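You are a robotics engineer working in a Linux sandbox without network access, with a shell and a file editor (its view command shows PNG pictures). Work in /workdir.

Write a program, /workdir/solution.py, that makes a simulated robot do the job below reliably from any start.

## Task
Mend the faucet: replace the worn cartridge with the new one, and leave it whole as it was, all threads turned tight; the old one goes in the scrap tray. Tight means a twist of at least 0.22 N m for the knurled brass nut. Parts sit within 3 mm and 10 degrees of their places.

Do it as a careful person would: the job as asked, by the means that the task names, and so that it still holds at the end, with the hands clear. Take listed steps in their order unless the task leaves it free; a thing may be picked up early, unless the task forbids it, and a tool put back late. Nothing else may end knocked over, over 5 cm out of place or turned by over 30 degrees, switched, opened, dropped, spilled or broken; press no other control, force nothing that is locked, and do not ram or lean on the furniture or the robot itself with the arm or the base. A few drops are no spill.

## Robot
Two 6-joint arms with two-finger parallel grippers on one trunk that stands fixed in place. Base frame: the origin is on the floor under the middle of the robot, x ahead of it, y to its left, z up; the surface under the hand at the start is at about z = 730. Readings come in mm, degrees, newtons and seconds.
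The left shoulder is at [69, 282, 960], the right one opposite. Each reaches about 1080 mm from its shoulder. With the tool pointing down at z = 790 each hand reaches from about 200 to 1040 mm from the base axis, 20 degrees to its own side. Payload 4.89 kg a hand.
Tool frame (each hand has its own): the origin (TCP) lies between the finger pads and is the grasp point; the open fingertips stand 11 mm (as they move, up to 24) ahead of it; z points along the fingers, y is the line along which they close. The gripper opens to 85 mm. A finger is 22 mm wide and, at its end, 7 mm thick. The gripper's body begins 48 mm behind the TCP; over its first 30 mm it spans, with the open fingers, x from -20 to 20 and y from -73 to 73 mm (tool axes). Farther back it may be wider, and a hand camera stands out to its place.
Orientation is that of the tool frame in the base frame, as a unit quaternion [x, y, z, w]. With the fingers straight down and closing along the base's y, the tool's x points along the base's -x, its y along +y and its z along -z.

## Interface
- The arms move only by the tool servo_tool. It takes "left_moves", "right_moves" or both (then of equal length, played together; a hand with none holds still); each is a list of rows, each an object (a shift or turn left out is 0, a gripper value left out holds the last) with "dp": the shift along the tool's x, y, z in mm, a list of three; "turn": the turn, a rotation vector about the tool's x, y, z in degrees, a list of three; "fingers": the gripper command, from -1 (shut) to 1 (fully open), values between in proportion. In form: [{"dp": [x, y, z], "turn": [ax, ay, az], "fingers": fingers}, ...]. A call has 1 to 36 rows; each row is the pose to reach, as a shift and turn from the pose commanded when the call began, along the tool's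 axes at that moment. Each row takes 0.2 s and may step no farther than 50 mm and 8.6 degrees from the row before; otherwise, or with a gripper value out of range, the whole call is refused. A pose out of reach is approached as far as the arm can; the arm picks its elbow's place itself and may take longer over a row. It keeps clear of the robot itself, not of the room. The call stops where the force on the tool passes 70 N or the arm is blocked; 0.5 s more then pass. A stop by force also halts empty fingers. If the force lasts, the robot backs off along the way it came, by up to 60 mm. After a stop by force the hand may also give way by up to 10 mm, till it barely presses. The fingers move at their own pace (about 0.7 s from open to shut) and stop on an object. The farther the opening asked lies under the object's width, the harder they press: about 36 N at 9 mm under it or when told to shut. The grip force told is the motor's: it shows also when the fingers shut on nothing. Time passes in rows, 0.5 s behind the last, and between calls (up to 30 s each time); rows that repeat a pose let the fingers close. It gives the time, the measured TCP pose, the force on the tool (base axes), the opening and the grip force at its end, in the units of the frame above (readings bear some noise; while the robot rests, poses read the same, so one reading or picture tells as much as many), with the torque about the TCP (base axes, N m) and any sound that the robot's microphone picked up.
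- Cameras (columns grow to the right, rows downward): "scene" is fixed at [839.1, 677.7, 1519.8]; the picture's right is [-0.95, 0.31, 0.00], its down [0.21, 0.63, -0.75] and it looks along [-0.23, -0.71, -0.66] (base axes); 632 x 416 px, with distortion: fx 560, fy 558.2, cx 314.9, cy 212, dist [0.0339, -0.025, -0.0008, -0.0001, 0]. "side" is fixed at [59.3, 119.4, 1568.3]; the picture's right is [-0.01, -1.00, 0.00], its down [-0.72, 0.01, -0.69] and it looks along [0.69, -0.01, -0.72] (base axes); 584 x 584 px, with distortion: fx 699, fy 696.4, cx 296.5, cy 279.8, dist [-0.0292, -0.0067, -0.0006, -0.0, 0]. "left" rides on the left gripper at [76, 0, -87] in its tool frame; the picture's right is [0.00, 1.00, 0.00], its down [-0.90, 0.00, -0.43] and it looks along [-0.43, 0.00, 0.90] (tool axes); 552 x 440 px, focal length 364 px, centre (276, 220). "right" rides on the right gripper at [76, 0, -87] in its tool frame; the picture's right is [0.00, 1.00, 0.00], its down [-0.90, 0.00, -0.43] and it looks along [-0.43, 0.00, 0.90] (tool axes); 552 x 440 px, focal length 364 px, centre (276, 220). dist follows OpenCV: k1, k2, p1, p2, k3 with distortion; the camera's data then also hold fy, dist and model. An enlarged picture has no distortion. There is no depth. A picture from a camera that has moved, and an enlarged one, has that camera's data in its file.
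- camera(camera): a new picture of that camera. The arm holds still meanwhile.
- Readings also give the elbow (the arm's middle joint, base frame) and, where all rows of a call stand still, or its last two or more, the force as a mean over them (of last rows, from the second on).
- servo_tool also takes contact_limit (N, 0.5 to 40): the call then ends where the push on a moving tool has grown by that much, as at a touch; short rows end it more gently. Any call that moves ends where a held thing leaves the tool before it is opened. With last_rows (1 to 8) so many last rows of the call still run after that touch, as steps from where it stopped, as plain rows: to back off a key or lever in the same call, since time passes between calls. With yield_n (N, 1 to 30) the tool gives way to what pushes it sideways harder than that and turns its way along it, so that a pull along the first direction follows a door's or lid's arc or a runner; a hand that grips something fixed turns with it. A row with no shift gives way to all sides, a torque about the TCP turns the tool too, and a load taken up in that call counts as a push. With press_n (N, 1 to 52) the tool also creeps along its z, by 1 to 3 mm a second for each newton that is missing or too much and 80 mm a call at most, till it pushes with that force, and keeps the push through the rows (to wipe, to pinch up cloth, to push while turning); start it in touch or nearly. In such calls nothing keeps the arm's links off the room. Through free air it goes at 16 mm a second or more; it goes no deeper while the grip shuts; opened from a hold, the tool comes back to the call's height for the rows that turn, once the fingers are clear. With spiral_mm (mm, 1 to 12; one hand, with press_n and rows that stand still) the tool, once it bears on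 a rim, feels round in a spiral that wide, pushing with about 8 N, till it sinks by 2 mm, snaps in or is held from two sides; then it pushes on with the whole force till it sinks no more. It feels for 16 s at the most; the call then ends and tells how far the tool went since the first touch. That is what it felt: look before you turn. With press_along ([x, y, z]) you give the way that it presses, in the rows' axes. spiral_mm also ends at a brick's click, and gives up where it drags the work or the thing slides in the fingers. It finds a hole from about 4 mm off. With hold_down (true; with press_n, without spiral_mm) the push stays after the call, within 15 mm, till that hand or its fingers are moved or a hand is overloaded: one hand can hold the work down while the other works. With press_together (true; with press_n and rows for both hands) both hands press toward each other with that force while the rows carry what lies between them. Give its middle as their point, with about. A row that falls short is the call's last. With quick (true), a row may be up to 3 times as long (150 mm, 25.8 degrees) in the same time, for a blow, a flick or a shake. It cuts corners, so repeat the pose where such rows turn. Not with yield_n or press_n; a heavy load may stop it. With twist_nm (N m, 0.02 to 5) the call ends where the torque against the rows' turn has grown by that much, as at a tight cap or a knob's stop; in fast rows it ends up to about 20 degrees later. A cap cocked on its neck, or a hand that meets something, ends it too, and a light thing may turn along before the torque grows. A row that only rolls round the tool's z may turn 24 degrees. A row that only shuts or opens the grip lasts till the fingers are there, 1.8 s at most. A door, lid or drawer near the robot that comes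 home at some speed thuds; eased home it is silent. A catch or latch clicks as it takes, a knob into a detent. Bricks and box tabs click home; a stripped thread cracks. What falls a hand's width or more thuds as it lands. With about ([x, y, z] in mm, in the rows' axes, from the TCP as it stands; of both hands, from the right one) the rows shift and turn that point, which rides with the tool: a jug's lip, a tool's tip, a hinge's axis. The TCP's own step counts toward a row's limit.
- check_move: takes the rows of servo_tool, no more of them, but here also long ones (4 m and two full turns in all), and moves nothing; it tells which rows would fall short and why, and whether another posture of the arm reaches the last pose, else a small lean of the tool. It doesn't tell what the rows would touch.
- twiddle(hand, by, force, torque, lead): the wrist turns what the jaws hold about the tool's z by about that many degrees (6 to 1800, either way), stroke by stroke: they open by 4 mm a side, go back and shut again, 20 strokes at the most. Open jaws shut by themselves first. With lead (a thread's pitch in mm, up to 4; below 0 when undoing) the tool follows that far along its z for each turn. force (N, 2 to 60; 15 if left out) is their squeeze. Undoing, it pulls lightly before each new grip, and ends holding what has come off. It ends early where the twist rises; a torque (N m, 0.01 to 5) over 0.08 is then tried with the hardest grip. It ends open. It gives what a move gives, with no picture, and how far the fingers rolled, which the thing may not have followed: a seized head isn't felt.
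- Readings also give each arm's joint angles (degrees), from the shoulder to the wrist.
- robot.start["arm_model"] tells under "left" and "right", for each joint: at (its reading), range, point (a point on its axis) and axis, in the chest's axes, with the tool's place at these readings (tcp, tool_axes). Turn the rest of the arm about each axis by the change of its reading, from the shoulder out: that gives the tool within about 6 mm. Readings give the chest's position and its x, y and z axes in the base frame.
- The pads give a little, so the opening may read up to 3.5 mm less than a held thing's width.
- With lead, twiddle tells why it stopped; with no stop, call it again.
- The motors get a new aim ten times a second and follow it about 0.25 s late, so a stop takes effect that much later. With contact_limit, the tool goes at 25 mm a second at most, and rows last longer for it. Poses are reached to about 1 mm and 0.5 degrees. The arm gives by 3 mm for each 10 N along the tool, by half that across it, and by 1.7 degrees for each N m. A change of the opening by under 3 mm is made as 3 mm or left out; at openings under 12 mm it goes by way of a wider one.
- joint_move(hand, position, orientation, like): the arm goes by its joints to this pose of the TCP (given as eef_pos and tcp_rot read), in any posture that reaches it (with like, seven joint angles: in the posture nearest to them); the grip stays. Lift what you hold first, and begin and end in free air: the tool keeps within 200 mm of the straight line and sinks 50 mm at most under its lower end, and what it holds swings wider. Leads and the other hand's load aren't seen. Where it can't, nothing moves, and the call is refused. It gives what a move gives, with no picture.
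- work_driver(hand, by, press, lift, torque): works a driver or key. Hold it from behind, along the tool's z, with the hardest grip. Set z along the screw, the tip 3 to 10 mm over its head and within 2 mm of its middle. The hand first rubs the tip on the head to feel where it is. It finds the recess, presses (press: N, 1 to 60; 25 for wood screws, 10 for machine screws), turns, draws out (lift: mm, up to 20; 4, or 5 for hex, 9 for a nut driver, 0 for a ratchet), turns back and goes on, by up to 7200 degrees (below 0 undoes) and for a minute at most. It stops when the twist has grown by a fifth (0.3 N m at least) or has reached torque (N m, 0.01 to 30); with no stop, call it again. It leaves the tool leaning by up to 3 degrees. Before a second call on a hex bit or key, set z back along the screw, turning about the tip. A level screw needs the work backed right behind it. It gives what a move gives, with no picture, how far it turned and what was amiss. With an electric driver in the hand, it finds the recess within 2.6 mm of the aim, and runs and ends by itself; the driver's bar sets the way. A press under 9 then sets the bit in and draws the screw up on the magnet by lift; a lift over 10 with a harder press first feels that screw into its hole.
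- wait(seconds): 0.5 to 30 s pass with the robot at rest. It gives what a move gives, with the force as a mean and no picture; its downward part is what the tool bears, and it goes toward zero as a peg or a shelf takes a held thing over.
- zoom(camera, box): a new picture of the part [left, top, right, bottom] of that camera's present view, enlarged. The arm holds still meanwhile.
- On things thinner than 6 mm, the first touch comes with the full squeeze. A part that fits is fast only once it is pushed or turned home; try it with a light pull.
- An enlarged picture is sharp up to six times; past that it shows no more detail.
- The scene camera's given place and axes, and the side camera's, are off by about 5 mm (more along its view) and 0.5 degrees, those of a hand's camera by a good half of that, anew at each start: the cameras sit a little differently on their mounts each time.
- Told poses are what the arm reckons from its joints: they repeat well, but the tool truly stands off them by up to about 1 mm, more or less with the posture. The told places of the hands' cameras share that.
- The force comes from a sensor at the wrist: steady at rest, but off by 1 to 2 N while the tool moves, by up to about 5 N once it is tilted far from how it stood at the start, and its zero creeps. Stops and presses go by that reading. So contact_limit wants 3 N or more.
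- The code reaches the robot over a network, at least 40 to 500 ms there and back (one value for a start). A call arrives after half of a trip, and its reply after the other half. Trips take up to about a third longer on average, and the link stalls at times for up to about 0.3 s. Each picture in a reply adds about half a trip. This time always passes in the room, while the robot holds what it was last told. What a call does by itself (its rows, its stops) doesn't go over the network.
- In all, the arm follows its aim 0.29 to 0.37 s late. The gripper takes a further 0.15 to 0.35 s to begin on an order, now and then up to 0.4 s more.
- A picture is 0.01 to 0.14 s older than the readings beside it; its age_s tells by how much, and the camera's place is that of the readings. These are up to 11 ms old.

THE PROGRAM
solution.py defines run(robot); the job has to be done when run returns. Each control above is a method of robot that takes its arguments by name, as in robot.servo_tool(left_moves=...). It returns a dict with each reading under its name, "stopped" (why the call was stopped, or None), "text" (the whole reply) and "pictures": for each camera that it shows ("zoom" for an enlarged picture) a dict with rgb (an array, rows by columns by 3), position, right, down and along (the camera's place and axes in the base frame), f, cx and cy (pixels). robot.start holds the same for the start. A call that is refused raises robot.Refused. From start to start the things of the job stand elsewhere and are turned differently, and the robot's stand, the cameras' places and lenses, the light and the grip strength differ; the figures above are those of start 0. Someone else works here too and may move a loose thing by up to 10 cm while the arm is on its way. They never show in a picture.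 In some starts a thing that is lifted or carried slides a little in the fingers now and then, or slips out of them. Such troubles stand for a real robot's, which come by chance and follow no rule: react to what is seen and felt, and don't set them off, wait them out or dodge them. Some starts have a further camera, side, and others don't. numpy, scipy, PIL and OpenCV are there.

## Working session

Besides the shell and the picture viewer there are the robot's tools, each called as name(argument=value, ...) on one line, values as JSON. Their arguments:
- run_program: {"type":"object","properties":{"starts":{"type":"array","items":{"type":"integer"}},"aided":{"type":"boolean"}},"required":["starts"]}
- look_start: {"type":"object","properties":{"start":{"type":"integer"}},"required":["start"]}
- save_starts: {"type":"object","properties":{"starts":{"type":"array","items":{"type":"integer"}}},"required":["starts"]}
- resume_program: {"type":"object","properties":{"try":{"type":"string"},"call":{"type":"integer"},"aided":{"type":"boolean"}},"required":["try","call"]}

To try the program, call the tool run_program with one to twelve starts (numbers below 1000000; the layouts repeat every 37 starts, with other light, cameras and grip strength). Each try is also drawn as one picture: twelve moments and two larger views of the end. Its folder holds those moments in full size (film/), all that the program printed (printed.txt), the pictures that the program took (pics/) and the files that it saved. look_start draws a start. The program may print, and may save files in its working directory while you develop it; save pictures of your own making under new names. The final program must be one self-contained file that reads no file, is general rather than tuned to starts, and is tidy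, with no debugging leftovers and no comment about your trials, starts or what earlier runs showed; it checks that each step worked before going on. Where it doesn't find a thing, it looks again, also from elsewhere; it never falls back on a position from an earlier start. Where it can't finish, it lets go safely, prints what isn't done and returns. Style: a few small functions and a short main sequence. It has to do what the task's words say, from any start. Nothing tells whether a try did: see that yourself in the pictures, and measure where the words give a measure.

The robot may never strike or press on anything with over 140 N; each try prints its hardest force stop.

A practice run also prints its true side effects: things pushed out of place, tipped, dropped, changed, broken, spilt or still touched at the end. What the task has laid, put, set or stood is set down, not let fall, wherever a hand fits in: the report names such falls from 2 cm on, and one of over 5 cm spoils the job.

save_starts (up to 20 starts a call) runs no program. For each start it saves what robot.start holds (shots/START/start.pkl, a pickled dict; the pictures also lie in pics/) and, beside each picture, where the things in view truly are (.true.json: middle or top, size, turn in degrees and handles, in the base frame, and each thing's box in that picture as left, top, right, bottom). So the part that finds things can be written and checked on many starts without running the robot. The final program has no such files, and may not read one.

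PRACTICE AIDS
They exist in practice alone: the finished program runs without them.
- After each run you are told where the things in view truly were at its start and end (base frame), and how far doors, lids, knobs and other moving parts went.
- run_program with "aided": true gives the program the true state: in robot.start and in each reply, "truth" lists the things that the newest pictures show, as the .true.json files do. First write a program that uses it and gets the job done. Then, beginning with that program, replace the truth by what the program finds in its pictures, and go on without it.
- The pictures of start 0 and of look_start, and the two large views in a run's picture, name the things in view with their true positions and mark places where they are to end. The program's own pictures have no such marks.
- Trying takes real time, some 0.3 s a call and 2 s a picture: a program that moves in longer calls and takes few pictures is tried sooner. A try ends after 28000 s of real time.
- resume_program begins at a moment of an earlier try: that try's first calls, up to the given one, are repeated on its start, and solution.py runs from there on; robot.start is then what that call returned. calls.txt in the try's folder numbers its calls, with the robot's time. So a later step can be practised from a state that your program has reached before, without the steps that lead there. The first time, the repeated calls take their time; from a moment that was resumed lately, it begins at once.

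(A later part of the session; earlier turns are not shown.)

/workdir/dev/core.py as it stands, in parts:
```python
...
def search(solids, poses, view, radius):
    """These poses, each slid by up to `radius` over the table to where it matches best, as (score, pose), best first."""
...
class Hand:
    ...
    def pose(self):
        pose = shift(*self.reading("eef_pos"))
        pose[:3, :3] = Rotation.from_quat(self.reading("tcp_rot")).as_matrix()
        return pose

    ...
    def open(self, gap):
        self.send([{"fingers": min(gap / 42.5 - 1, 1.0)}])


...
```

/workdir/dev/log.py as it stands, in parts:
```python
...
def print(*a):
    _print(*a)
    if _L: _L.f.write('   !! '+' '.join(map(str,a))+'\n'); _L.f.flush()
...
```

run_program(starts=[0,12,4], aided=true)

```text
start 0: the program ran to its end; ended at 511 s after 267 calls; force stops 0; side effects: none; picture: runs/012_start0/film.png
truly, at the start (base frame, mm): new cartridge middle [605.0, 197.0, 765.0], turned -121.0 degrees; knurled brass nut middle [686.0, 106.0, 831.0], turned -135.0 degrees; faucet handle middle [713.0, 79.0, 874.0], turned -135.0 degrees; scrap tray top [540.0, 12.0, 734.0], turned -135.0 degrees; scrap tray middle [540.0, 12.0, 745.0], turned -135.0 degrees; faucet leaflet middle [915.0, -123.0, 987.0], turned -135.0 degrees; blue breaker middle [810.0, 414.0, 764.0], turned -133.0 degrees; white breaker middle [850.0, 454.0, 764.0], turned -136.0 degrees; blue breaker middle [887.0, 336.0, 764.0], turned -135.0 degrees
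truly, at the end (base frame, mm): new cartridge middle [685.0, 107.0, 841.0], turned -135.0 degrees; knurled brass nut middle [686.0, 106.0, 831.0], turned -35.0 degrees; faucet handle middle [713.0, 79.0, 874.0], turned -135.0 degrees; worn cartridge middle [538.0, 14.0, 769.0], turned -135.0 degrees; scrap tray top [540.0, 12.0, 734.0], turned -135.0 degrees; scrap tray middle [540.0, 12.0, 745.0], turned -135.0 degrees; faucet leaflet middle [915.0, -123.0, 987.0], turned -135.0 degrees; blue breaker middle [887.0, 336.0, 764.0], turned -135.0 degrees; red breaker middle [965.0, 258.0, 764.0], turned -137.0 degrees; blue breaker middle [810.0, 414.0, 764.0], turned -133.0 degrees; red breaker middle [928.0, 376.0, 764.0], turned -135.0 degrees; blue breaker middle [1001.0, 293.0, 764.0], turned -134.0 degrees; white breaker middle [850.0, 454.0, 764.0], turned -136.0 degrees
Trying again: a move was stopped: stopped in row 9 (left hand): the held thing left the tool; the commanded pose is now the measured one.
Trying again: a move was stopped: stopped in row 5 (left hand): the held thing left the tool; the commanded pose is now the measured one.
done

start 12: the program ran to its end; ended at 483 s after 223 calls; force stops 0; side effects: none; picture: runs/012_start12/film.png
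truly, at the start (base frame, mm): new cartridge middle [712.0, -398.0, 765.0], turned -116.0 degrees; knurled brass nut middle [610.0, -510.0, 831.0], turned -180.0 degrees; faucet handle middle [610.0, -548.0, 874.0], turned -180.0 degrees; scrap tray top [464.0, -461.0, 734.0], turned 147.0 degrees; faucet leaflet middle [604.0, -832.0, 987.0], turned -180.0 degrees; scrap tray middle [464.0, -461.0, 745.0], turned 147.0 degrees
truly, at the end (base frame, mm): new cartridge middle [611.0, -508.0, 841.0], turned 179.0 degrees; knurled brass nut middle [610.0, -510.0, 831.0], turned -24.0 degrees; faucet handle middle [610.0, -548.0, 874.0], turned -180.0 degrees; worn cartridge middle [464.0, -459.0, 769.0], turned 180.0 degrees; scrap tray top [464.0, -461.0, 734.0], turned 147.0 degrees; scrap tray middle [464.0, -461.0, 745.0], turned 147.0 degrees; faucet leaflet middle [604.0, -832.0, 987.0], turned -180.0 degrees; blue breaker middle [915.0, -490.0, 764.0], turned -180.0 degrees; red breaker middle [915.0, -600.0, 764.0], turned 178.0 degrees; blue breaker middle [915.0, -380.0, 764.0], turned -178.0 degrees; red breaker middle [972.0, -490.0, 764.0], turned -180.0 degrees; blue breaker middle [965.0, -600.0, 764.0], turned -179.0 degrees; white breaker middle [972.0, -380.0, 764.0], turned 179.0 degrees
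done

start 4: the program ran to its end; ended at 457 s after 230 calls; force stops 0; side effects: new cartridge is still touched; picture: runs/012_start4/film.png
truly, at the start (base frame, mm): new cartridge middle [973.0, 12.0, 765.0], turned -85.0 degrees; knurled brass nut middle [810.0, 40.0, 831.0], turned -180.0 degrees; faucet handle middle [810.0, 2.0, 874.0], turned -180.0 degrees; scrap tray top [651.0, 43.0, 734.0], turned -161.0 degrees; faucet leaflet middle [810.0, -284.0, 987.0], turned -180.0 degrees; scrap tray middle [651.0, 43.0, 745.0], turned -161.0 degrees; battery charger middle [730.0, -530.0, 826.0], turned 90.0 degrees; spare battery catch middle [890.0, -480.0, 830.0], slid to -0.0 (shut 0.0, open 4.0)
truly, at the end (base frame, mm): new cartridge middle [975.0, 5.0, 765.0], turned -86.0 degrees; knurled brass nut middle [880.0, 172.0, 744.0], turned -74.0 degrees; faucet handle middle [661.0, 173.0, 758.0], turned 139.0 degrees; worn cartridge middle [652.0, 44.0, 769.0], turned 179.0 degrees; scrap tray top [651.0, 43.0, 734.0], turned -161.0 degrees; red breaker middle [1115.0, -50.0, 764.0], turned 178.0 degrees; blue breaker middle [1115.0, 60.0, 764.0], turned -180.0 degrees; blue breaker middle [1165.0, -50.0, 764.0], turned -179.0 degrees; red breaker middle [1172.0, 60.0, 764.0], turned -180.0 degrees; blue breaker middle [1115.0, 170.0, 764.0], turned -178.0 degrees; wide green breaker middle [1225.0, -50.0, 764.0], turned 179.0 degrees; white breaker middle [1172.0, 170.0, 764.0], turned 179.0 degrees; white breaker middle [1230.0, 60.0, 764.0], turned -178.0 degrees; red breaker middle [1230.0, 170.0, 764.0], turned 178.0 degrees; scrap tray middle [651.0, 43.0, 745.0], turned -161.0 degrees; faucet leaflet middle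 [810.0, -284.0, 987.0], turned -180.0 degrees
truly, parts that move: spare battery catch slides from 0 (shut) to 4 (open) mm: -0 at the start, -0 to -0 on the way, -0 at the end
Trying again: the fingers missed the new cartridge.
Trying again: the fingers missed the new cartridge.
Trying again: the fingers missed the new cartridge.
Trying again: the fingers missed the new cartridge.
Trying again: the fingers missed the new cartridge.
Not done: the work on the new cartridge failed again and again.
```

```bash
cd /workdir; sed 's/; the commanded pose.*//' runs/012_start0/trace.txt | cut -c1-215 | head -330 | awk 'NR<=175'
```

```text
1 PIC 1 picture<spot_faucet  scene new  [605, 197, 765] -121 t0 | knur [686, 106, 831] -135 t0 | fauc [713, 79, 874] -135 t0 | scra [540, 12, 745] -135 t0
2 PIC 2 picture<spot_faucet  side new  [605, 197, 765] -121 t0 | knur [686, 106, 831] -135 t0 | fauc [713, 79, 874] -135 t0 | scra [540, 12, 745] -135 t0
   ## spot faucet 0.72 p=[677.4 108.3 730. ] yaw=135.0 tilt=0.0 TRUE [686.0, 106.0, 831.0] 135 t0
3 PIC 3 picture<choose_hand  scene new  [605, 197, 765] -121 t0 | knur [686, 106, 831] -135 t0 | fauc [713, 79, 874] -135 t0 | scra [540, 12, 745] -135 t0
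   ## choose new cartridge 0.78 p=[605.1 195.4 730. ] yaw=150.8 tilt=0.0 TRUE [605.0, 197.0, 765.0] 149 t0
   ## choose scrap tray 0.60 p=[536.5  12.9 730. ] yaw=45.4 tilt=0.0 TRUE [540.0, 12.0, 745.0] 135 t0
4 t=9 go<stand_by<choose_hand r p=[552.5, -90.2, 1180.1] F=[0.7, -0.4, -0.4] Tz=-0.02 gap=85.1 gf=0.1 q7=20.7 
5 t=12 go<stand_by<choose_hand r p=[350.4, -399.8, 1200.6] F=[-0.2, -0.3, -0.1] Tz=-0.01 gap=85.1 gf=0.0 q7=-23.6 
6 t=14 go<measure_faucet l p=[633.5, 325.2, 1160.2] F=[-0.4, 0.1, -0.3] Tz=-0.01 gap=85.1 gf=0.0 q7=-3.8 
7 t=19 go<measure_faucet l p=[683.8, 124.7, 1032.3] F=[-0.1, -0.5, 0.5] Tz=0.0 gap=85.1 gf=0.1 q7=-105.6 
8 t=22 go<measure_faucet l p=[696.9, 73.7, 1000.1] F=[-0.1, 0.4, 0.6] Tz=0.01 gap=85.1 gf=0.2 q7=-132.6 
9 PIC 4 picture<measure_faucet  left new  [605, 197, 765] -121 t0 | knur [686, 106, 831] -135 t0 | fauc [713, 79, 874] -135 t0 | scra [540, 12, 745] -135 t0
10 PIC 5 picture<measure_faucet  left new  [605, 197, 765] -121 t0 | knur [686, 106, 831] -135 t0 | fauc [713, 79, 874] -135 t0 | scra [540, 12, 745] -135 t0
11 t=26 go<measure_faucet l p=[688.6, 106.1, 934.4] F=[-0.1, -1.0, 1.2] Tz=0.0 gap=85.1 gf=0.1 q7=-44.9 
12 PIC 6 picture<measure_faucet  left new  [605, 197, 765] -121 t0 | knur [686, 106, 831] -135 t0 | fauc [713, 79, 874] -135 t0 | scra [540, 12, 745] -135 t0
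13 t=31 go<measure_faucet l p=[707.4, 72.3, 1000.2] F=[-0.1, -0.2, -0.3] Tz=-0.01 gap=85.1 gf=0.0 q7=47.1 
14 PIC 7 picture<measure_faucet  left new  [605, 197, 765] -121 t0 | knur [686, 106, 831] -135 t0 | fauc [713, 79, 874] -135 t0 | scra [540, 12, 745] -135 t0
15 t=35 go<measure_faucet l p=[688.5, 107.4, 935.3] F=[0.4, -0.4, 0.0] Tz=0.0 gap=85.1 gf=0.2 q7=134.7 
16 PIC 8 picture<measure_faucet  left new  [605, 197, 765] -121 t0 | knur [686, 106, 831] -135 t0 | fauc [713, 79, 874] -135 t0 | scra [540, 12, 745] -135 t0
   ## faucet faucet 0.82 p=[686.8 105.7 730. ] yaw=135.5 tilt=0.0 d=[-1.65  0.03  4.76] r=[-0.17  0.33 -0.27] TRUE [686.0, 106.0, 831.0] 135 t0
17 t=37 open<take<fetch<park l p=[688.5, 107.3, 935.4] F=[0.4, -0.4, 0.0] Tz=0.01 gap=70.3 gf=0.0 q7=134.7 
18 t=42 go<take<fetch<park l p=[687.4, 106.1, 959.6] F=[0.3, -0.6, -0.3] Tz=-0.02 gap=70.3 gf=0.1 q7=13.5 
19 t=45 go<take<fetch<park l p=[687.5, 105.6, 967.9] F=[0.5, -0.6, -0.9] Tz=0.0 gap=70.3 gf=0.0 q7=-28.9 
20 t=46 go<take<fetch<park l p=[686.9, 105.7, 938.8] F=[-0.4, -1.0, 0.7] Tz=0.01 gap=70.3 gf=0.1 q7=-28.9 
21 PIC 9 picture<confirm<take<fetch<park  left new  [605, 197, 765] -121 t0 | knur [686, 106, 831] -135 t0 | fauc [713, 79, 874] -135 t0 | scra [540, 12, 745] -135 t0
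   ## confirm handle 0.70 p=[686.6 105.9 846.4] yaw=135.5 tilt=0.0 TRUE [713.0, 79.0, 874.0] 135 t0
22 t=51 take<fetch<park l p=[686.3, 106.1, 871.0] F=[0.2, 0.1, 0.4] Tz=0.01 gap=70.3 gf=0.0 q7=-28.4 
23 t=52 go<settle<take<fetch l p=[686.4, 106.1, 867.8] F=[0.5, -0.6, 0.4] Tz=0.01 gap=70.3 gf=0.1 q7=-28.4 
24 t=52 go<settle<take<fetch l p=[686.3, 106.0, 868.9] F=[0.2, -0.8, 0.5] Tz=0.0 gap=70.3 gf=0.1 q7=-28.9 
25 t=53 go<settle<take<fetch l p=[686.3, 106.0, 868.8] F=[0.0, -0.8, 0.6] Tz=0.01 gap=70.3 gf=0.1 q7=-28.9 
26 t=56 open<take<fetch<park l p=[686.4, 106.0, 868.8] F=[0.1, -0.7, 2.7] Tz=0.0 gap=47.9 gf=35.6 q7=-28.9 
27 t=59 go<lift<fetch<park l p=[686.6, 106.1, 898.3] F=[-0.1, -0.6, -2.1] Tz=-0.02 gap=47.9 gf=35.3 q7=-28.9 ['heard: pop']
28 t=60 go<lift<fetch<park l p=[686.8, 106.3, 967.5] F=[-0.3, 0.3, -1.7] Tz=0.0 gap=47.9 gf=35.6 q7=-28.9 
29 t=62 go<set_down<park l p=[777.3, 197.9, 967.5] F=[0.3, -0.6, -0.3] Tz=0.0 gap=47.9 gf=35.0 q7=-37.6 
30 PIC 10 picture<glance<set_down<park  left new  [605, 197, 765] -121 t0 | knur [686, 106, 831] -135 t0 | fauc [804, 171, 973] -135 t0 | worn [685, 107, 841] -135 t0 | scra [540, 12, 745] -135 t0
   ## glance scrap tray 0.00 TRUE [540.0, 12.0, 745.0] 135 t0
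   ## glance new cartridge 0.40 p=[910.5 349.2 749.5] yaw=-71.7 tilt=90.0 TRUE [605.0, 197.0, 765.0] 149 t0
31 PIC 11 picture<measure<set_down<park  left new  [605, 197, 765] -121 t0 | knur [686, 106, 831] -135 t0 | fauc [803, 170, 973] -135 t0 | worn [685, 107, 841] -135 t0 | scra [540, 12, 745] -135 t0
   ## measure handle 0.88 p=[777.4 197.2 945.2] yaw=135.4 tilt=0.2 d=[-0.27 -0.49 -0.09] r=[-0.07 -0.11  0.27] TRUE [803.0, 170.0, 973.0] 135 t0
32 t=68 go<set_down<park l p=[776.9, 199.1, 767.0] F=[-0.1, -0.2, -1.1] Tz=0.0 gap=47.9 gf=35.8 q7=-37.7 
33 t=70 feel<set_down<park l p=[777.2, 198.8, 752.6] F=[0.0, -0.4, 1.4] Tz=0.01 gap=47.9 gf=35.5 q7=-37.7 ["stopped in row 8 (left hand): the force on the tool changed by as much as was asked
34 t=71 open<let_go<set_down<park l p=[777.2, 198.8, 752.6] F=[0.2, -0.3, 0.3] Tz=0.01 gap=70.3 gf=0.1 q7=-37.7 
35 t=74 go<set_down<park l p=[777.3, 198.2, 967.7] F=[0.0, -0.1, -0.5] Tz=0.0 gap=70.3 gf=0.0 q7=-37.6 
36 t=75 open<take<unscrew l p=[777.3, 198.1, 967.9] F=[0.1, -0.1, -0.2] Tz=-0.01 gap=76.4 gf=0.0 q7=-37.6 
37 t=80 go<take<unscrew l p=[692.8, 111.1, 967.8] F=[0.6, 0.0, -0.6] Tz=0.0 gap=76.4 gf=0.0 q7=-147.2 
38 t=82 go<take<unscrew l p=[687.1, 105.2, 967.7] F=[0.2, -0.2, -0.5] Tz=0.0 gap=76.4 gf=0.1 q7=-154.7 
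39 t=83 go<take<unscrew l p=[687.5, 105.3, 911.5] F=[-0.2, 0.2, 0.4] Tz=0.0 gap=76.4 gf=0.1 q7=-154.7 
40 PIC 12 picture<confirm<take<unscrew  left new  [605, 197, 765] -121 t0 | knur [686, 106, 831] -135 t0 | fauc [804, 172, 758] -135 t0 | worn [685, 107, 841] -135 t0 | scra [540, 12, 745] -135 t0
   ## confirm nut 0.81 p=[687.1 105.9 817. ] yaw=1.7 tilt=0.0 TRUE [686.0, 106.0, 831.0] 135 t0
41 t=87 take<unscrew l p=[686.9, 105.4, 844.4] F=[-0.2, -0.6, 0.6] Tz=0.01 gap=76.4 gf=0.0 q7=-162.6 
42 t=88 go<settle<take<unscrew l p=[687.0, 105.5, 841.0] F=[-0.4, -0.9, 1.3] Tz=0.01 gap=76.4 gf=0.1 q7=-162.6 
43 t=90 open<take<unscrew l p=[687.1, 106.5, 841.4] F=[-0.1, 3.2, 3.6] Tz=0.03 gap=52.4 gf=35.4 q7=-162.9 
44 t=94 roll<unscrew l p=[686.7, 105.9, 842.6] F=[-1.7, -0.1, 3.1] Tz=-0.02 gap=52.4 gf=35.5 q7=147.4 
45 t=95 unscrew l p=[686.7, 105.9, 842.7] F=[0.5, -0.7, -8.0] Tz=0.02 gap=52.4 gf=35.1 q7=147.3 
   ## pull nut 0.10 TRUE [686.0, 106.0, 833.0] 86 t0
46 t=96 unscrew l p=[686.7, 105.9, 842.7] F=[-2.0, 0.2, 1.8] Tz=-0.05 gap=52.4 gf=34.9 q7=147.2 
47 t=98 open<grip_nut<unscrew l p=[686.8, 105.9, 841.8] F=[0.1, -0.4, 0.1] Tz=0.01 gap=70.8 gf=0.0 q7=147.3 
48 t=102 roll<grip_nut<unscrew l p=[687.0, 105.9, 842.0] F=[0.2, -0.2, 0.5] Tz=0.01 gap=70.8 gf=0.2 q7=-155.5 
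49 t=103 go<settle<grip_nut<unscrew l p=[687.0, 105.9, 842.0] F=[0.2, -0.1, 0.5] Tz=0.01 gap=70.8 gf=0.0 q7=-155.4 
50 t=105 open<grip_nut<unscrew l p=[687.0, 106.9, 842.3] F=[1.5, 3.2, 0.8] Tz=0.02 gap=52.4 gf=35.8 q7=-155.3 
51 t=109 roll<unscrew l p=[686.6, 106.1, 843.5] F=[0.8, 0.0, -0.3] Tz=-0.05 gap=52.4 gf=35.4 q7=154.7 
52 t=110 unscrew l p=[686.6, 106.1, 843.6] F=[-0.2, -1.3, -10.9] Tz=0.01 gap=52.4 gf=35.0 q7=154.7 
   ## pull nut 0.10 TRUE [686.0, 106.0, 834.0] 35 t0
53 t=111 unscrew l p=[686.6, 106.1, 843.5] F=[-1.7, -0.4, -1.5] Tz=0.02 gap=52.4 gf=35.0 q7=154.7 
54 t=112 open<grip_nut<unscrew l p=[686.6, 106.0, 843.6] F=[0.1, -0.8, 0.1] Tz=-0.01 gap=70.8 gf=0.1 q7=154.7 
55 t=116 roll<grip_nut<unscrew l p=[686.5, 106.0, 843.6] F=[-0.2, -0.1, 0.0] Tz=0.0 gap=70.8 gf=0.1 q7=-155.1 
56 t=117 go<settle<grip_nut<unscrew l p=[686.6, 106.1, 843.6] F=[-0.3, -0.3, 0.1] Tz=0.0 gap=70.8 gf=0.1 q7=-154.9 
57 t=119 open<grip_nut<unscrew l p=[686.9, 106.7, 843.8] F=[0.8, 2.4, 0.1] Tz=-0.01 gap=53.5 gf=36.1 q7=-154.9 
58 t=123 roll<unscrew l p=[686.4, 106.1, 845.1] F=[0.2, 0.7, 0.2] Tz=-0.04 gap=53.5 gf=36.3 q7=155.0 
59 t=124 unscrew l p=[686.4, 106.1, 845.1] F=[2.9, 1.8, -8.4] Tz=0.0 gap=53.5 gf=35.2 q7=155.0 
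   ## pull nut 0.00 TRUE [686.0, 106.0, 835.0] -16 t0
60 t=125 unscrew l p=[686.5, 106.1, 845.1] F=[0.5, 2.8, 0.1] Tz=0.0 gap=53.5 gf=35.2 q7=155.0 
61 t=127 open<grip_nut<unscrew l p=[686.4, 105.1, 845.0] F=[-0.5, 0.4, 0.6] Tz=0.0 gap=70.0 gf=0.1 q7=155.1 
62 t=131 roll<grip_nut<unscrew l p=[686.4, 105.5, 845.2] F=[0.0, -0.4, -0.1] Tz=0.0 gap=70.0 gf=0.1 q7=-155.2 
63 t=132 go<settle<grip_nut<unscrew l p=[686.4, 105.5, 845.2] F=[-0.4, -0.3, 0.2] Tz=0.01 gap=70.0 gf=0.1 q7=-155.0 
64 t=134 open<grip_nut<unscrew l p=[686.3, 106.6, 845.3] F=[-3.6, 4.1, 2.9] Tz=-0.02 gap=53.5 gf=35.3 q7=-155.0 
65 t=138 roll<unscrew l p=[686.2, 105.8, 846.1] F=[-0.2, 1.4, 0.0] Tz=0.0 gap=53.5 gf=35.5 q7=155.2 
66 t=139 unscrew l p=[686.1, 105.9, 849.5] F=[0.3, 0.2, -1.8] Tz=0.0 gap=53.5 gf=36.1 q7=155.0 
   ## pull nut 3.40 TRUE [686.0, 106.0, 839.0] -66 t0
67 t=142 go<lift<unscrew l p=[686.6, 105.5, 880.2] F=[-0.2, -0.3, -2.2] Tz=-0.01 gap=53.5 gf=35.0 q7=155.0 
68 t=143 go<lift<unscrew l p=[686.3, 104.9, 967.8] F=[0.7, -0.5, -2.0] Tz=-0.01 gap=53.5 gf=35.2 q7=155.1 
69 t=147 go<set_down<park<unscrew l p=[726.6, -39.1, 968.4] F=[0.0, -0.1, -1.1] Tz=0.0 gap=53.5 gf=35.9 q7=104.4 
70 PIC 13 picture<glance<set_down<park<unscrew  left new  [605, 197, 765] -121 t0 | knur [726, -39, 958] -36 t0 | fauc [804, 172, 758] -135 t0 | worn [685, 107, 841] -135 t0 | scra [540, 12, 745] -135 t0
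   ## glance scrap tray 0.66 p=[540.8   9.4 730. ] yaw=45.9 tilt=0.0 TRUE [540.0, 12.0, 745.0] 135 t0
   ## glance new cartridge 0.00 TRUE [605.0, 197.0, 765.0] 149 t0
   ## glance handle 0.00 TRUE [804.0, 172.0, 758.0] 135 t0
71 PIC 14 picture<measure<set_down<park<unscrew  left new  [605, 197, 765] -121 t0 | knur [726, -39, 958] -36 t0 | fauc [804, 172, 758] -135 t0 | worn [685, 107, 841] -135 t0 | scra [540, 12, 745] -135 t0
   ## measure nut 0.82 p=[727.5 -38.6 942.3] yaw=-100.2 tilt=0.9 d=[-0.24 -0.8   2.11] r=[-0.06 -0.81 -0.51] TRUE [726.0, -39.0, 958.0] -126 t0
72 t=151 go<set_down<park<unscrew l p=[725.5, -39.1, 771.5] F=[0.1, -0.5, -1.4] Tz=0.01 gap=53.5 gf=35.4 q7=103.8 
73 t=153 feel<set_down<park<unscrew l p=[725.9, -39.2, 754.7] F=[-0.1, -0.3, -1.2] Tz=0.02 gap=53.5 gf=36.0 q7=103.8 ["stopped in row 8 (left hand): the force on the tool changed by as much as was asked
74 t=154 open<let_go<set_down<park<unscrew l p=[725.9, -39.1, 754.8] F=[-0.1, -0.2, 0.8] Tz=0.0 gap=75.9 gf=0.1 q7=103.8 
75 t=156 go<set_down<park<unscrew l p=[726.1, -35.9, 968.0] F=[-0.5, -0.3, -0.7] Tz=-0.02 gap=75.9 gf=0.1 q7=103.6 
76 t=159 go<look<find<scrap l p=[536.4, 14.2, 967.0] F=[0.2, -0.7, -0.2] Tz=0.01 gap=75.9 gf=0.1 q7=107.0 
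77 PIC 15 picture<look<find<scrap  left new  [605, 197, 765] -121 t0 | knur [726, -40, 744] -36 t0 | fauc [804, 172, 758] -135 t0 | worn [685, 107, 841] -135 t0 | scra [540, 12, 745] -135 t0
78 t=160 go<look<find<scrap l p=[538.8, 11.4, 968.0] F=[0.0, -0.8, 0.1] Tz=0.01 gap=75.9 gf=0.0 q7=107.1 
79 PIC 16 picture<look<find<scrap  left new  [605, 197, 765] -121 t0 | knur [726, -40, 744] -36 t0 | fauc [804, 172, 758] -135 t0 | worn [685, 107, 841] -135 t0 | scra [540, 12, 745] -135 t0
80 t=166 go<look<find<scrap l p=[538.6, 11.5, 967.9] F=[-0.8, 0.1, 0.0] Tz=0.01 gap=76.4 gf=0.0 q7=4.9 
81 t=171 go<look<find<scrap l p=[538.5, 11.5, 967.5] F=[0.5, -0.6, 0.0] Tz=0.0 gap=76.4 gf=0.1 q7=-126.5 
82 t=172 go<look<find<scrap l p=[538.6, 11.5, 967.5] F=[0.1, -0.5, -0.1] Tz=0.01 gap=75.9 gf=0.1 q7=-133.2 
83 PIC 17 picture<look<find<scrap  left new  [605, 197, 765] -121 t0 | knur [726, -40, 744] -36 t0 | fauc [804, 172, 758] -135 t0 | worn [685, 107, 841] -135 t0 | scra [540, 12, 745] -135 t0
   ## find scrap tray 0.69 p=[540.9  13.2 728.7] yaw=45.6 tilt=4.2 TRUE [540.0, 12.0, 745.0] 135 t0
84 t=175 open<take<fetch<scrap l p=[538.6, 11.5, 967.5] F=[0.2, -0.6, -0.1] Tz=0.01 gap=30.8 gf=0.0 q7=-133.2 
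85 t=180 go<take<fetch<scrap l p=[683.6, 104.2, 968.2] F=[0.1, -0.6, 0.1] Tz=0.0 gap=30.8 gf=0.1 q7=-31.2 
86 t=181 go<take<fetch<scrap l p=[687.0, 106.0, 968.1] F=[-0.2, -0.9, 0.0] Tz=0.01 gap=30.8 gf=0.0 q7=-29.3 
87 t=182 go<take<fetch<scrap l p=[687.1, 105.8, 951.0] F=[0.0, 0.3, 0.4] Tz=0.02 gap=30.8 gf=0.0 q7=-28.8 
88 PIC 18 picture<confirm<take<fetch<scrap  left new  [605, 197, 765] -121 t0 | knur [726, -40, 744] -36 t0 | fauc [804, 172, 758] -135 t0 | worn [685, 107, 841] -135 t0 | scra [540, 12, 745] -135 t0
   ## confirm worn cartridge 0.88 p=[686.6 105.9 806. ] yaw=135.6 tilt=0.0 TRUE [685.0, 107.0, 841.0] 135 t0
89 t=186 take<fetch<scrap l p=[686.6, 106.1, 883.8] F=[-0.2, -1.1, 0.8] Tz=0.02 gap=30.5 gf=0.1 q7=-28.7 
90 t=187 go<settle<take<fetch l p=[686.6, 106.1, 880.8] F=[0.1, -0.7, 0.2] Tz=0.01 gap=30.5 gf=0.1 q7=-28.7 
91 t=189 open<take<fetch<scrap l p=[686.6, 106.1, 880.7] F=[0.1, -0.6, 0.2] Tz=0.0 gap=9.2 gf=35.9 q7=-28.7 
92 t=192 go<lift<fetch<scrap l p=[686.5, 106.1, 911.0] F=[0.3, -0.4, -0.4] Tz=-0.01 gap=9.2 gf=35.9 q7=-28.7 
93 t=193 go<lift<fetch<scrap l p=[686.3, 106.2, 968.0] F=[-0.3, -0.2, -0.7] Tz=0.0 gap=9.2 gf=35.7 q7=-28.7 
94 t=195 go<set_down<scrap l p=[540.3, 12.5, 968.0] F=[0.4, -0.2, -0.5] Tz=0.01 gap=8.7 gf=36.2 q7=-16.2 
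95 PIC 19 picture<glance<set_down<scrap  left new  [605, 197, 765] -121 t0 | knur [726, -40, 744] -36 t0 | fauc [804, 172, 758] -135 t0 | worn [538, 14, 928] -135 t0 | scra [540, 12, 745] -135 t0
   ## glance scrap tray 0.66 p=[538.7  12.  730. ] yaw=-132.1 tilt=0.0 TRUE [540.0, 12.0, 745.0] 135 t0
   ## glance new cartridge 0.78 p=[605.7 195.8 730. ] yaw=149.0 tilt=0.0 TRUE [605.0, 197.0, 765.0] 149 t0
   ## glance nut 0.72 p=[727.8 -39.4 730. ] yaw=-84.1 tilt=0.0 TRUE [726.0, -40.0, 744.0] -126 t0
   ## glance handle 0.00 TRUE [804.0, 172.0, 758.0] 135 t0
96 PIC 20 picture<measure<set_down<scrap  left new  [605, 197, 765] -121 t0 | knur [726, -40, 744] -36 t0 | fauc [804, 172, 758] -135 t0 | worn [539, 14, 928] -135 t0 | scra [540, 12, 745] -135 t0
   ## measure worn cartridge 0.89 p=[541.   12.6 892.7] yaw=135.8 tilt=0.3 d=[0.05 0.75 0.64] r=[ 0.07 -0.33 -0.26] TRUE [539.0, 14.0, 928.0] 135 t0
97 t=199 go<set_down<scrap l p=[540.4, 12.3, 822.9] F=[0.5, -0.2, -0.4] Tz=0.01 gap=8.7 gf=35.9 q7=-16.7 
98 t=201 feel<set_down<scrap l p=[540.6, 12.2, 809.0] F=[-0.1, -0.6, 1.9] Tz=0.01 gap=8.7 gf=35.9 q7=-16.7 ["stopped in row 7 (left hand): the force on the tool changed by as much as was asked
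99 t=203 open<let_go<set_down<scrap l p=[540.6, 12.2, 808.9] F=[-0.2, -0.6, 1.3] Tz=0.01 gap=30.8 gf=0.1 q7=-16.7 
100 t=205 go<set_down<scrap l p=[540.6, 11.1, 968.4] F=[0.8, -0.1, -0.7] Tz=0.0 gap=30.8 gf=0.0 q7=-16.6 
101 t=207 go<look<find<insert l p=[604.9, 195.5, 968.1] F=[0.0, -0.6, -0.5] Tz=0.0 gap=30.8 gf=0.1 q7=-35.6 
102 PIC 21 picture<look<find<insert  left new  [605, 197, 765] -121 t0 | knur [726, -40, 744] -36 t0 | fauc [804, 172, 758] -135 t0 | worn [538, 14, 769] -135 t0 | scra [540, 12, 745] -135 t0
103 t=209 go<look<find<insert l p=[603.6, 197.0, 968.1] F=[-0.3, -0.4, 0.2] Tz=0.0 gap=30.8 gf=0.1 q7=-35.7 
104 PIC 22 picture<look<find<insert  left new  [605, 197, 765] -121 t0 | knur [726, -40, 744] -36 t0 | fauc [804, 172, 758] -135 t0 | worn [538, 14, 769] -135 t0 | scra [540, 12, 745] -135 t0
105 t=214 go<look<find<insert l p=[603.7, 197.4, 967.8] F=[0.2, -0.8, 0.8] Tz=0.02 gap=30.8 gf=0.1 q7=79.7 
106 t=215 go<look<find<insert l p=[603.7, 197.5, 967.8] F=[0.0, -0.4, -0.1] Tz=0.01 gap=30.8 gf=0.0 q7=84.3 
107 PIC 23 picture<look<find<insert  left new  [605, 197, 765] -121 t0 | knur [726, -40, 744] -36 t0 | fauc [804, 172, 758] -135 t0 | worn [538, 14, 769] -135 t0 | scra [540, 12, 745] -135 t0
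   ## find new cartridge 0.77 p=[607.1 195.6 728.9] yaw=149.3 tilt=0.0 TRUE [605.0, 197.0, 765.0] 149 t0
108 t=217 open<take<fetch<lower_into_place<insert l p=[603.7, 197.5, 967.8] F=[-0.2, -0.3, -0.4] Tz=0.02 gap=30.8 gf=0.0 q7=84.3 
109 t=222 go<take<fetch<lower_into_place l p=[607.0, 195.7, 968.3] F=[0.1, -0.5, -0.3] Tz=0.01 gap=30.8 gf=0.1 q7=-21.4 
110 t=224 go<take<fetch<lower_into_place l p=[607.7, 195.1, 873.9] F=[0.5, -0.6, 0.4] Tz=0.01 gap=30.8 gf=0.0 q7=-21.4 
111 PIC 24 picture<confirm<take<fetch<lower_into_place<  left new  [605, 197, 765] -121 t0 | knur [726, -40, 744] -36 t0 | fauc [804, 172, 758] -135 t0 | worn [538, 14, 769] -135 t0 | scra [540, 12, 745] -135 t0
   ## confirm new cartridge 0.81 p=[607.2 195.4 728.9] yaw=149.2 tilt=0.0 TRUE [605.0, 197.0, 765.0] 149 t0
112 t=228 take<fetch<lower_into_place<insert l p=[606.8, 195.4, 806.5] F=[-0.3, 0.0, 0.7] Tz=0.02 gap=30.8 gf=0.0 q7=-21.4 
113 t=229 go<settle<take<fetch l p=[606.8, 195.4, 803.4] F=[0.8, -0.7, 0.3] Tz=0.02 gap=30.8 gf=0.0 q7=-21.4 
114 t=230 go<settle<take<fetch l p=[606.7, 195.2, 804.4] F=[1.0, -1.2, -0.1] Tz=0.0 gap=30.8 gf=0.0 q7=-21.4 
115 t=231 go<settle<take<fetch l p=[607.1, 195.5, 803.5] F=[-0.3, -1.1, -0.1] Tz=0.01 gap=30.8 gf=0.0 q7=-21.8 
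116 t=232 open<take<fetch<lower_into_place<insert l p=[607.5, 196.1, 803.5] F=[0.2, -1.0, 0.4] Tz=0.01 gap=8.7 gf=36.2 q7=-21.9 
117 t=235 go<lift<fetch<lower_into_place l p=[607.4, 196.2, 828.6] F=[-0.4, -0.9, -0.2] Tz=0.0 gap=0.0 gf=28.9 q7=-21.9 ['stopped in row 9 (left hand): the held thing left the tool
   !! Trying again: a move was stopped: stopped in row 9 (left hand): the held thing left the tool
118 t=236 open<recover l p=[607.4, 196.2, 828.6] F=[-0.5, -0.8, -0.2] Tz=0.0 gap=49.6 gf=0.1 q7=-21.9 
119 t=238 go<recover l p=[608.0, 195.9, 968.7] F=[0.2, -0.5, -0.3] Tz=0.0 gap=49.6 gf=0.0 q7=-21.9 
120 t=239 go<look<find<recover l p=[606.9, 196.1, 967.5] F=[0.1, -1.1, -0.3] Tz=0.01 gap=49.6 gf=0.0 q7=-22.0 
121 PIC 25 picture<look<find<recover  left new  [606, 197, 765] -121 t0 | knur [726, -40, 744] -36 t0 | fauc [804, 172, 758] -135 t0 | worn [538, 14, 769] -135 t0 | scra [540, 12, 745] -135 t0
122 t=241 go<look<find<recover l p=[603.9, 197.1, 968.5] F=[0.5, -0.3, 0.6] Tz=0.01 gap=49.6 gf=0.1 q7=-22.0 
123 PIC 26 picture<look<find<recover  left new  [606, 197, 765] -121 t0 | knur [726, -40, 744] -36 t0 | fauc [804, 172, 758] -135 t0 | worn [538, 14, 769] -135 t0 | scra [540, 12, 745] -135 t0
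124 t=246 go<look<find<recover l p=[604.3, 197.9, 967.7] F=[0.1, -0.1, -0.2] Tz=0.01 gap=49.6 gf=0.0 q7=95.4 
125 t=248 go<look<find<recover l p=[604.3, 197.8, 967.7] F=[-0.4, -0.2, -0.4] Tz=0.0 gap=49.6 gf=0.1 q7=97.9 
126 PIC 27 picture<look<find<recover  left new  [606, 197, 765] -121 t0 | knur [726, -40, 744] -36 t0 | fauc [804, 172, 758] -135 t0 | worn [538, 14, 769] -135 t0 | scra [540, 12, 745] -135 t0
   ## find new cartridge 0.78 p=[608.  195.5 728.9] yaw=149.8 tilt=0.1 TRUE [606.0, 197.0, 765.0] 149 t0
127 t=250 go<look<find<insert l p=[608.3, 195.2, 967.8] F=[-0.4, -0.9, -0.6] Tz=0.01 gap=49.6 gf=0.0 q7=98.0 
128 PIC 28 picture<look<find<insert  left new  [606, 197, 765] -121 t0 | knur [726, -40, 744] -36 t0 | fauc [804, 172, 758] -135 t0 | scra [540, 12, 745] -135 t0
129 t=251 go<look<find<insert l p=[605.4, 197.4, 967.9] F=[0.1, -0.6, -0.2] Tz=0.01 gap=49.6 gf=0.2 q7=98.1 
130 PIC 29 picture<look<find<insert  left new  [606, 197, 765] -121 t0 | knur [726, -40, 744] -36 t0 | fauc [804, 172, 758] -135 t0 | scra [540, 12, 745] -135 t0
131 t=257 go<look<find<insert l p=[605.2, 197.2, 967.9] F=[0.4, -0.7, 0.2] Tz=0.0 gap=49.6 gf=0.0 q7=-3.7 
132 t=262 go<look<find<insert l p=[605.2, 197.0, 968.1] F=[0.2, -1.1, -0.2] Tz=0.01 gap=49.6 gf=0.1 q7=-135.0 
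133 t=263 go<look<find<insert l p=[605.2, 197.0, 968.1] F=[0.1, -1.0, 0.6] Tz=0.01 gap=49.6 gf=0.0 q7=-142.2 
134 PIC 30 picture<look<find<insert  left new  [606, 197, 765] -121 t0 | knur [726, -40, 744] -36 t0 | fauc [804, 172, 758] -135 t0 | scra [540, 12, 745] -135 t0
   ## find new cartridge 0.81 p=[608.  195.6 728.7] yaw=149.1 tilt=0.1 TRUE [606.0, 197.0, 765.0] 149 t0
135 t=266 open<take<fetch<lower_into_place<insert l p=[605.2, 197.0, 968.2] F=[0.2, -0.9, 0.6] Tz=0.01 gap=30.8 gf=0.1 q7=-142.2 
136 t=271 go<take<fetch<lower_into_place l p=[608.3, 196.0, 968.3] F=[0.2, -0.5, 0.5] Tz=0.01 gap=30.8 gf=0.1 q7=-26.4 
137 t=272 go<take<fetch<lower_into_place l p=[608.3, 195.9, 968.3] F=[-0.1, -0.3, -0.2] Tz=0.01 gap=30.8 gf=0.0 q7=-21.6 
138 t=274 go<take<fetch<lower_into_place l p=[607.9, 195.8, 873.8] F=[-0.1, 0.3, 1.0] Tz=0.02 gap=30.8 gf=0.0 q7=-21.6 
139 PIC 31 picture<confirm<take<fetch<lower_into_place<  left new  [606, 197, 765] -121 t0 | knur [726, -40, 744] -36 t0 | fauc [804, 172, 758] -135 t0 | scra [540, 12, 745] -135 t0
   ## confirm new cartridge 0.81 p=[608.  195.6 728.7] yaw=149.4 tilt=0.1 TRUE [606.0, 197.0, 765.0] 149 t0
140 t=278 take<fetch<lower_into_place<insert l p=[607.9, 195.8, 806.4] F=[0.1, -0.4, 1.3] Tz=0.02 gap=30.8 gf=0.1 q7=-21.6 
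141 t=279 go<settle<take<fetch l p=[607.9, 195.8, 803.5] F=[0.4, -0.2, 0.6] Tz=0.02 gap=30.8 gf=0.0 q7=-21.6 
142 t=281 open<take<fetch<lower_into_place<insert l p=[607.9, 195.8, 803.5] F=[0.2, -0.3, 0.5] Tz=0.02 gap=8.7 gf=35.9 q7=-21.6 
143 t=284 go<lift<fetch<lower_into_place l p=[608.0, 195.5, 833.6] F=[-0.4, -0.8, -0.5] Tz=0.0 gap=8.7 gf=35.7 q7=-21.6 
144 t=286 go<lift<fetch<lower_into_place l p=[608.1, 195.6, 968.1] F=[0.1, -0.4, -0.9] Tz=0.0 gap=8.7 gf=35.8 q7=-21.6 
145 t=287 go<lower_into_place<insert l p=[680.4, 112.8, 967.9] F=[0.1, -0.1, -0.4] Tz=0.01 gap=0.0 gf=29.1 q7=-28.2 ['heard: thud', 'stopped in row 5 (left hand): the held thing left the tool
```

View /workdir/runs/012_start0/film.png

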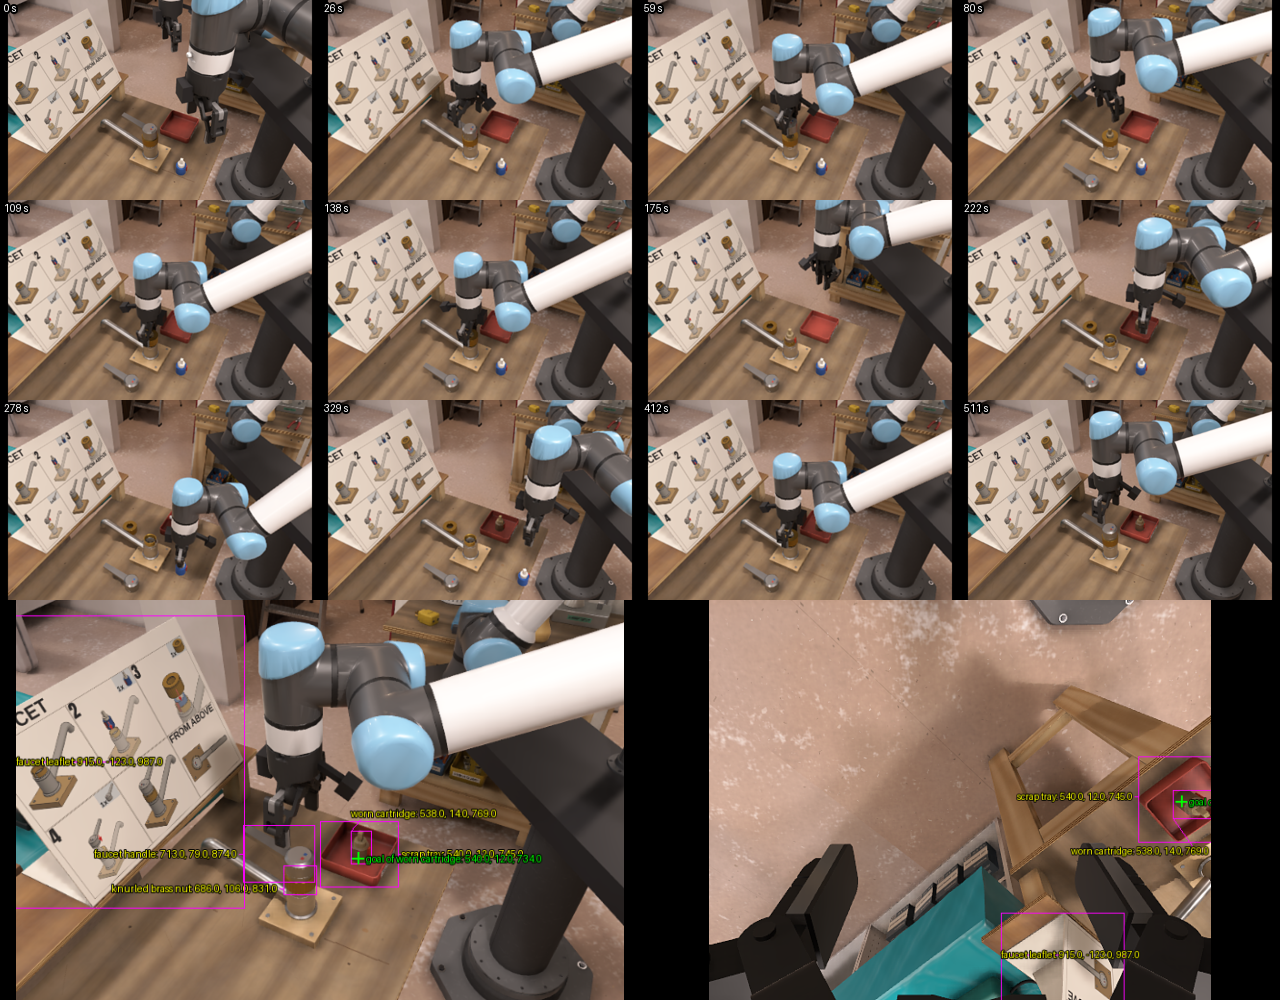

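```bash
cd /workdir; cat > dev/tr.py <<'E'
import sys,re
run=sys.argv[1]; lo=int(sys.argv[2]) if len(sys.argv)>2 else 0; hi=int(sys.argv[3]) if len(sys.argv)>3 else 10**6
mode=sys.argv[4] if len(sys.argv)>4 else 'k'
import glob
f=glob.glob(f'/workdir/runs/{run}/trace.txt')[0]; n=0
for l in open(f):
    l=l.rstrip(); m=re.match(r'(\d+) ',l)
    if m: n=int(m.group(1))
    if not lo<=n<=hi: continue
    l=re.sub(r'; the commanded pose[^\'"]*','',l); l=re.sub(r' \((left|right) hand\)','',l).replace('the force on the tool changed by as much as was asked','touch').replace('stopped in ','').replace('cartridge','c')
    l=re.sub(r'(<\w*){2}(<[\w<]*)',lambda m:m.group(0)[:len(m.group(0))-len(m.group(2))],l); l=re.sub(r' +',' ',l).replace(', ',',')
    if mode=='k':
        if ' PIC ' in l or ('## glance' in l and ' 0.00' in l): continue
        if re.match(r'\d+ t=\d+ (go|open)<',l) and not l.endswith(']') and not re.search(r'gf=[1-9]',l.split('open<')[-1] if 'open<' in l else ''): continue
    elif mode=='n':
        if not ('##' in l or '!!' in l or 'heard' in l or 'row' in l) or ('## glance' in l): continue
    elif mode=='m' and ' PIC ' in l: continue
    print(l[:230])
E
python3 dev/tr.py 012_start0 145 400 k
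```

```text
145 t=287 go<lower_into_place<insert l p=[680.4,112.8,967.9] F=[0.1,-0.1,-0.4] Tz=0.01 gap=0.0 gf=29.1 q7=-28.2 ['heard: thud','row 5: the held thing left the tool']
 !! Trying again: a move was stopped: row 5: the held thing left the tool
 ## find new c 0.17 p=[686.2 112.3 727.1] yaw=94.2 tilt=3.1 TRUE [551.0,255.0,765.0] -178 t0
 ## find new c 0.83 p=[553.1 254.6 729.6] yaw=-177.9 tilt=0.1 TRUE [551.0,255.0,765.0] -178 t0
 ## find new c 0.82 p=[553.2 254.6 729.7] yaw=-177.5 tilt=0.2 TRUE [551.0,255.0,765.0] -178 t0
 ## confirm new c 0.78 p=[552.8 254.8 729.7] yaw=-177.6 tilt=0.2 TRUE [551.0,255.0,765.0] -178 t0
174 t=340 take<fetch<lower_into_place l p=[552.9,255.3,807.9] F=[-0.1,-0.2,0.8] Tz=0.02 gap=30.8 gf=0.1 q7=6.0
176 t=342 open<take<fetch l p=[552.8,255.2,804.9] F=[-0.2,0.6,0.5] Tz=0.03 gap=9.2 gf=35.4 q7=6.0
 ## measure new c 0.71 p=[687.7 105.6 844.4] yaw=135.8 tilt=0.3 d=[-0.53 0.53 0.38] r=[ 0.06 -0.52 -0.18] TRUE [685.0,107.0,880.0] 135 t0
183 t=355 feel<lower_into_place<insert l p=[686.4,105.5,880.7] F=[-2.2,0.6,8.1] Tz=0.01 gap=8.7 gf=35.5 q7=-29.1
 ## lowered new c -0.83 p=[687.4 105. 805.2] yaw=135.2 tilt=0.4 TRUE [685.0,107.0,841.0] 135 t0
 ## confirm nut 0.75 p=[727.1 -40. 728.6] yaw=-101.3 tilt=0.1 TRUE [726.0,-40.0,744.0] -126 t0
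190 t=370 take<fetch<lower_into_place l p=[727.3,-39.4,755.9] F=[0.3,-0.5,0.2] Tz=0.02 gap=76.4 gf=0.0 q7=23.9
193 t=374 open<take<fetch l p=[727.2,-40.2,752.4] F=[-0.1,-0.3,0.6] Tz=0.03 gap=53.5 gf=35.8 q7=23.7
 ## measure nut 0.83 p=[686.8 104.3 888.8] yaw=-100.8 tilt=0.9 d=[ 0.07 -1.04 0.21] r=[ 0.01 -1.01 0.46] TRUE [685.0,105.0,905.0] -126 t0
200 t=389 feel<lower_into_place<screw_on l p=[687.5,106.5,844.5] F=[-0.9,0.3,3.3] Tz=0.02 gap=53.5 gf=35.2 q7=15.1
 ## lowered nut -1.53 p=[687.4 105.8 820.5] yaw=-100.8 tilt=0.2 TRUE [686.0,106.0,836.0] -126 t0
203 t=394 roll<grip_nut<screw_on l p=[687.5,106.8,842.2] F=[0.6,-0.6,0.3] Tz=0.03 gap=70.0 gf=0.0 q7=155.2
208 t=399 open<grip_nut<screw_on l p=[686.7,106.0,846.9] F=[0.9,2.5,0.4] Tz=0.0 gap=53.5 gf=18.1 q7=154.8
209 t=400 screw_on l p=[686.8,106.0,846.8] F=[-0.3,2.9,4.8] Tz=0.01 gap=53.5 gf=17.6 q7=154.8
210 t=407 roll<screw_on l p=[686.1,106.4,845.2] F=[-3.5,4.1,5.2] Tz=0.05 gap=53.5 gf=21.2 q7=-154.8
212 t=412 roll<grip_nut<screw_on l p=[686.3,105.4,843.5] F=[0.2,-0.7,0.3] Tz=0.02 gap=70.0 gf=0.1 q7=155.1
214 t=415 open<grip_nut<screw_on l p=[686.9,105.8,844.7] F=[0.9,2.8,-0.3] Tz=0.01 gap=54.0 gf=17.9 q7=154.9
215 t=416 screw_on l p=[686.8,105.8,844.7] F=[-0.3,3.4,4.0] Tz=0.0 gap=54.0 gf=17.5 q7=154.9
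216 t=422 roll<screw_on l p=[686.7,106.7,843.1] F=[2.2,4.7,1.3] Tz=0.04 gap=54.0 gf=18.1 q7=-154.7
218 t=427 roll<grip_nut<screw_on l p=[686.3,105.3,841.9] F=[0.0,-0.1,0.2] Tz=0.02 gap=70.3 gf=0.1 q7=155.2
224 t=433 screw_on l p=[686.7,105.8,841.8] F=[-0.2,-1.2,0.7] Tz=0.03 gap=52.9 gf=0.4 q7=155.2
225 t=439 roll<screw_on l p=[686.8,106.2,840.3] F=[-1.6,2.1,0.2] Tz=0.04 gap=52.9 gf=1.3 q7=-155.0
227 t=444 roll<grip_nut<screw_on l p=[686.8,105.9,840.1] F=[0.1,-0.2,0.4] Tz=0.01 gap=70.0 gf=0.1 q7=154.9
229 t=447 open<grip_nut<screw_on l p=[686.8,106.0,842.3] F=[1.2,2.4,0.4] Tz=-0.01 gap=53.5 gf=17.4 q7=154.7
230 t=448 screw_on l p=[686.8,106.0,842.3] F=[-0.3,0.0,3.0] Tz=-0.02 gap=53.5 gf=17.7 q7=154.7
231 t=451 roll<screw_on l p=[686.8,106.4,841.0] F=[0.5,0.1,0.6] Tz=0.01 gap=52.1 gf=0.0 q7=3.2 ['row 15: the torque grew by the amount asked']
233 t=454 roll<grip_nut<screw_on l p=[686.1,106.4,841.4] F=[0.4,0.1,0.5] Tz=0.03 gap=70.3 gf=0.1 q7=60.4
237 t=458 open<grip_nut<screw_on l p=[686.2,106.7,841.1] F=[-3.2,4.4,1.9] Tz=0.07 gap=52.4 gf=35.5 q7=60.1
238 t=459 roll<screw_on l p=[686.2,106.7,841.1] F=[-1.2,2.7,0.5] Tz=0.12 gap=52.4 gf=35.6 q7=58.4
239 t=460 roll<screw_on l p=[686.2,106.7,841.1] F=[-2.9,3.0,2.7] Tz=0.35 gap=52.4 gf=35.6 q7=56.5
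240 t=461 roll<screw_on l p=[686.2,106.7,841.1] F=[-3.3,3.3,2.5] Tz=0.41 gap=52.4 gf=35.1 q7=55.6
241 t=462 roll<screw_on l p=[686.2,106.7,841.0] F=[-3.5,3.5,2.5] Tz=0.48 gap=52.4 gf=35.0 q7=54.8
 ## confirm handle 0.64 p=[777.3 198.9 730.3] yaw=135.5 tilt=0.2 TRUE [804.0,172.0,758.0] 135 t0
248 t=477 take<fetch<lower_into_place l p=[777.4,198.9,754.8] F=[0.3,-0.2,0.5] Tz=0.03 gap=70.0 gf=0.1 q7=-37.6
250 t=480 open<take<fetch l p=[777.5,198.7,752.0] F=[0.2,-0.5,0.8] Tz=0.03 gap=47.9 gf=35.6 q7=-37.6
 ## measure handle 0.85 p=[687.4 105.7 889. ] yaw=135.3 tilt=0.0 d=[-0.46 -0.01 0.15] r=[-0.04 0.19 0.17] TRUE [714.0,79.0,917.0] 135 t0
257 t=493 feel<lower_into_place<push_on l p=[687.0,105.7,869.4] F=[0.1,-0.3,1.1] Tz=0.02 gap=47.9 gf=36.1 q7=-28.8 ["row 13: touch's line,as far along as t"]
 ## lowered handle 1.14 p=[687.1 105.6 847.5] yaw=135.3 tilt=0.0 TRUE [713.0,79.0,875.0] 135 t0
258 t=496 push_on l p=[687.2,105.7,869.1] F=[-4.2,1.6,19.0] Tz=0.02 gap=47.9 gf=35.2 q7=-28.9
261 t=502 open<push_on l p=[686.9,105.9,909.6] F=[-0.4,-0.8,-0.5] Tz=0.01 gap=0.0 gf=28.7 q7=-28.9
262 t=503 feel<push_on l p=[687.0,105.6,909.0] F=[-0.6,-0.5,0.8] Tz=0.01 gap=0.0 gf=29.1 q7=-28.9 ["row 3: touch's line,as far along as th"]
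263 t=507 push_on l p=[686.6,105.9,907.7] F=[-8.4,3.3,44.3] Tz=0.01 gap=0.0 gf=25.9 q7=-28.8 ['heard: snap']
 !! done
```

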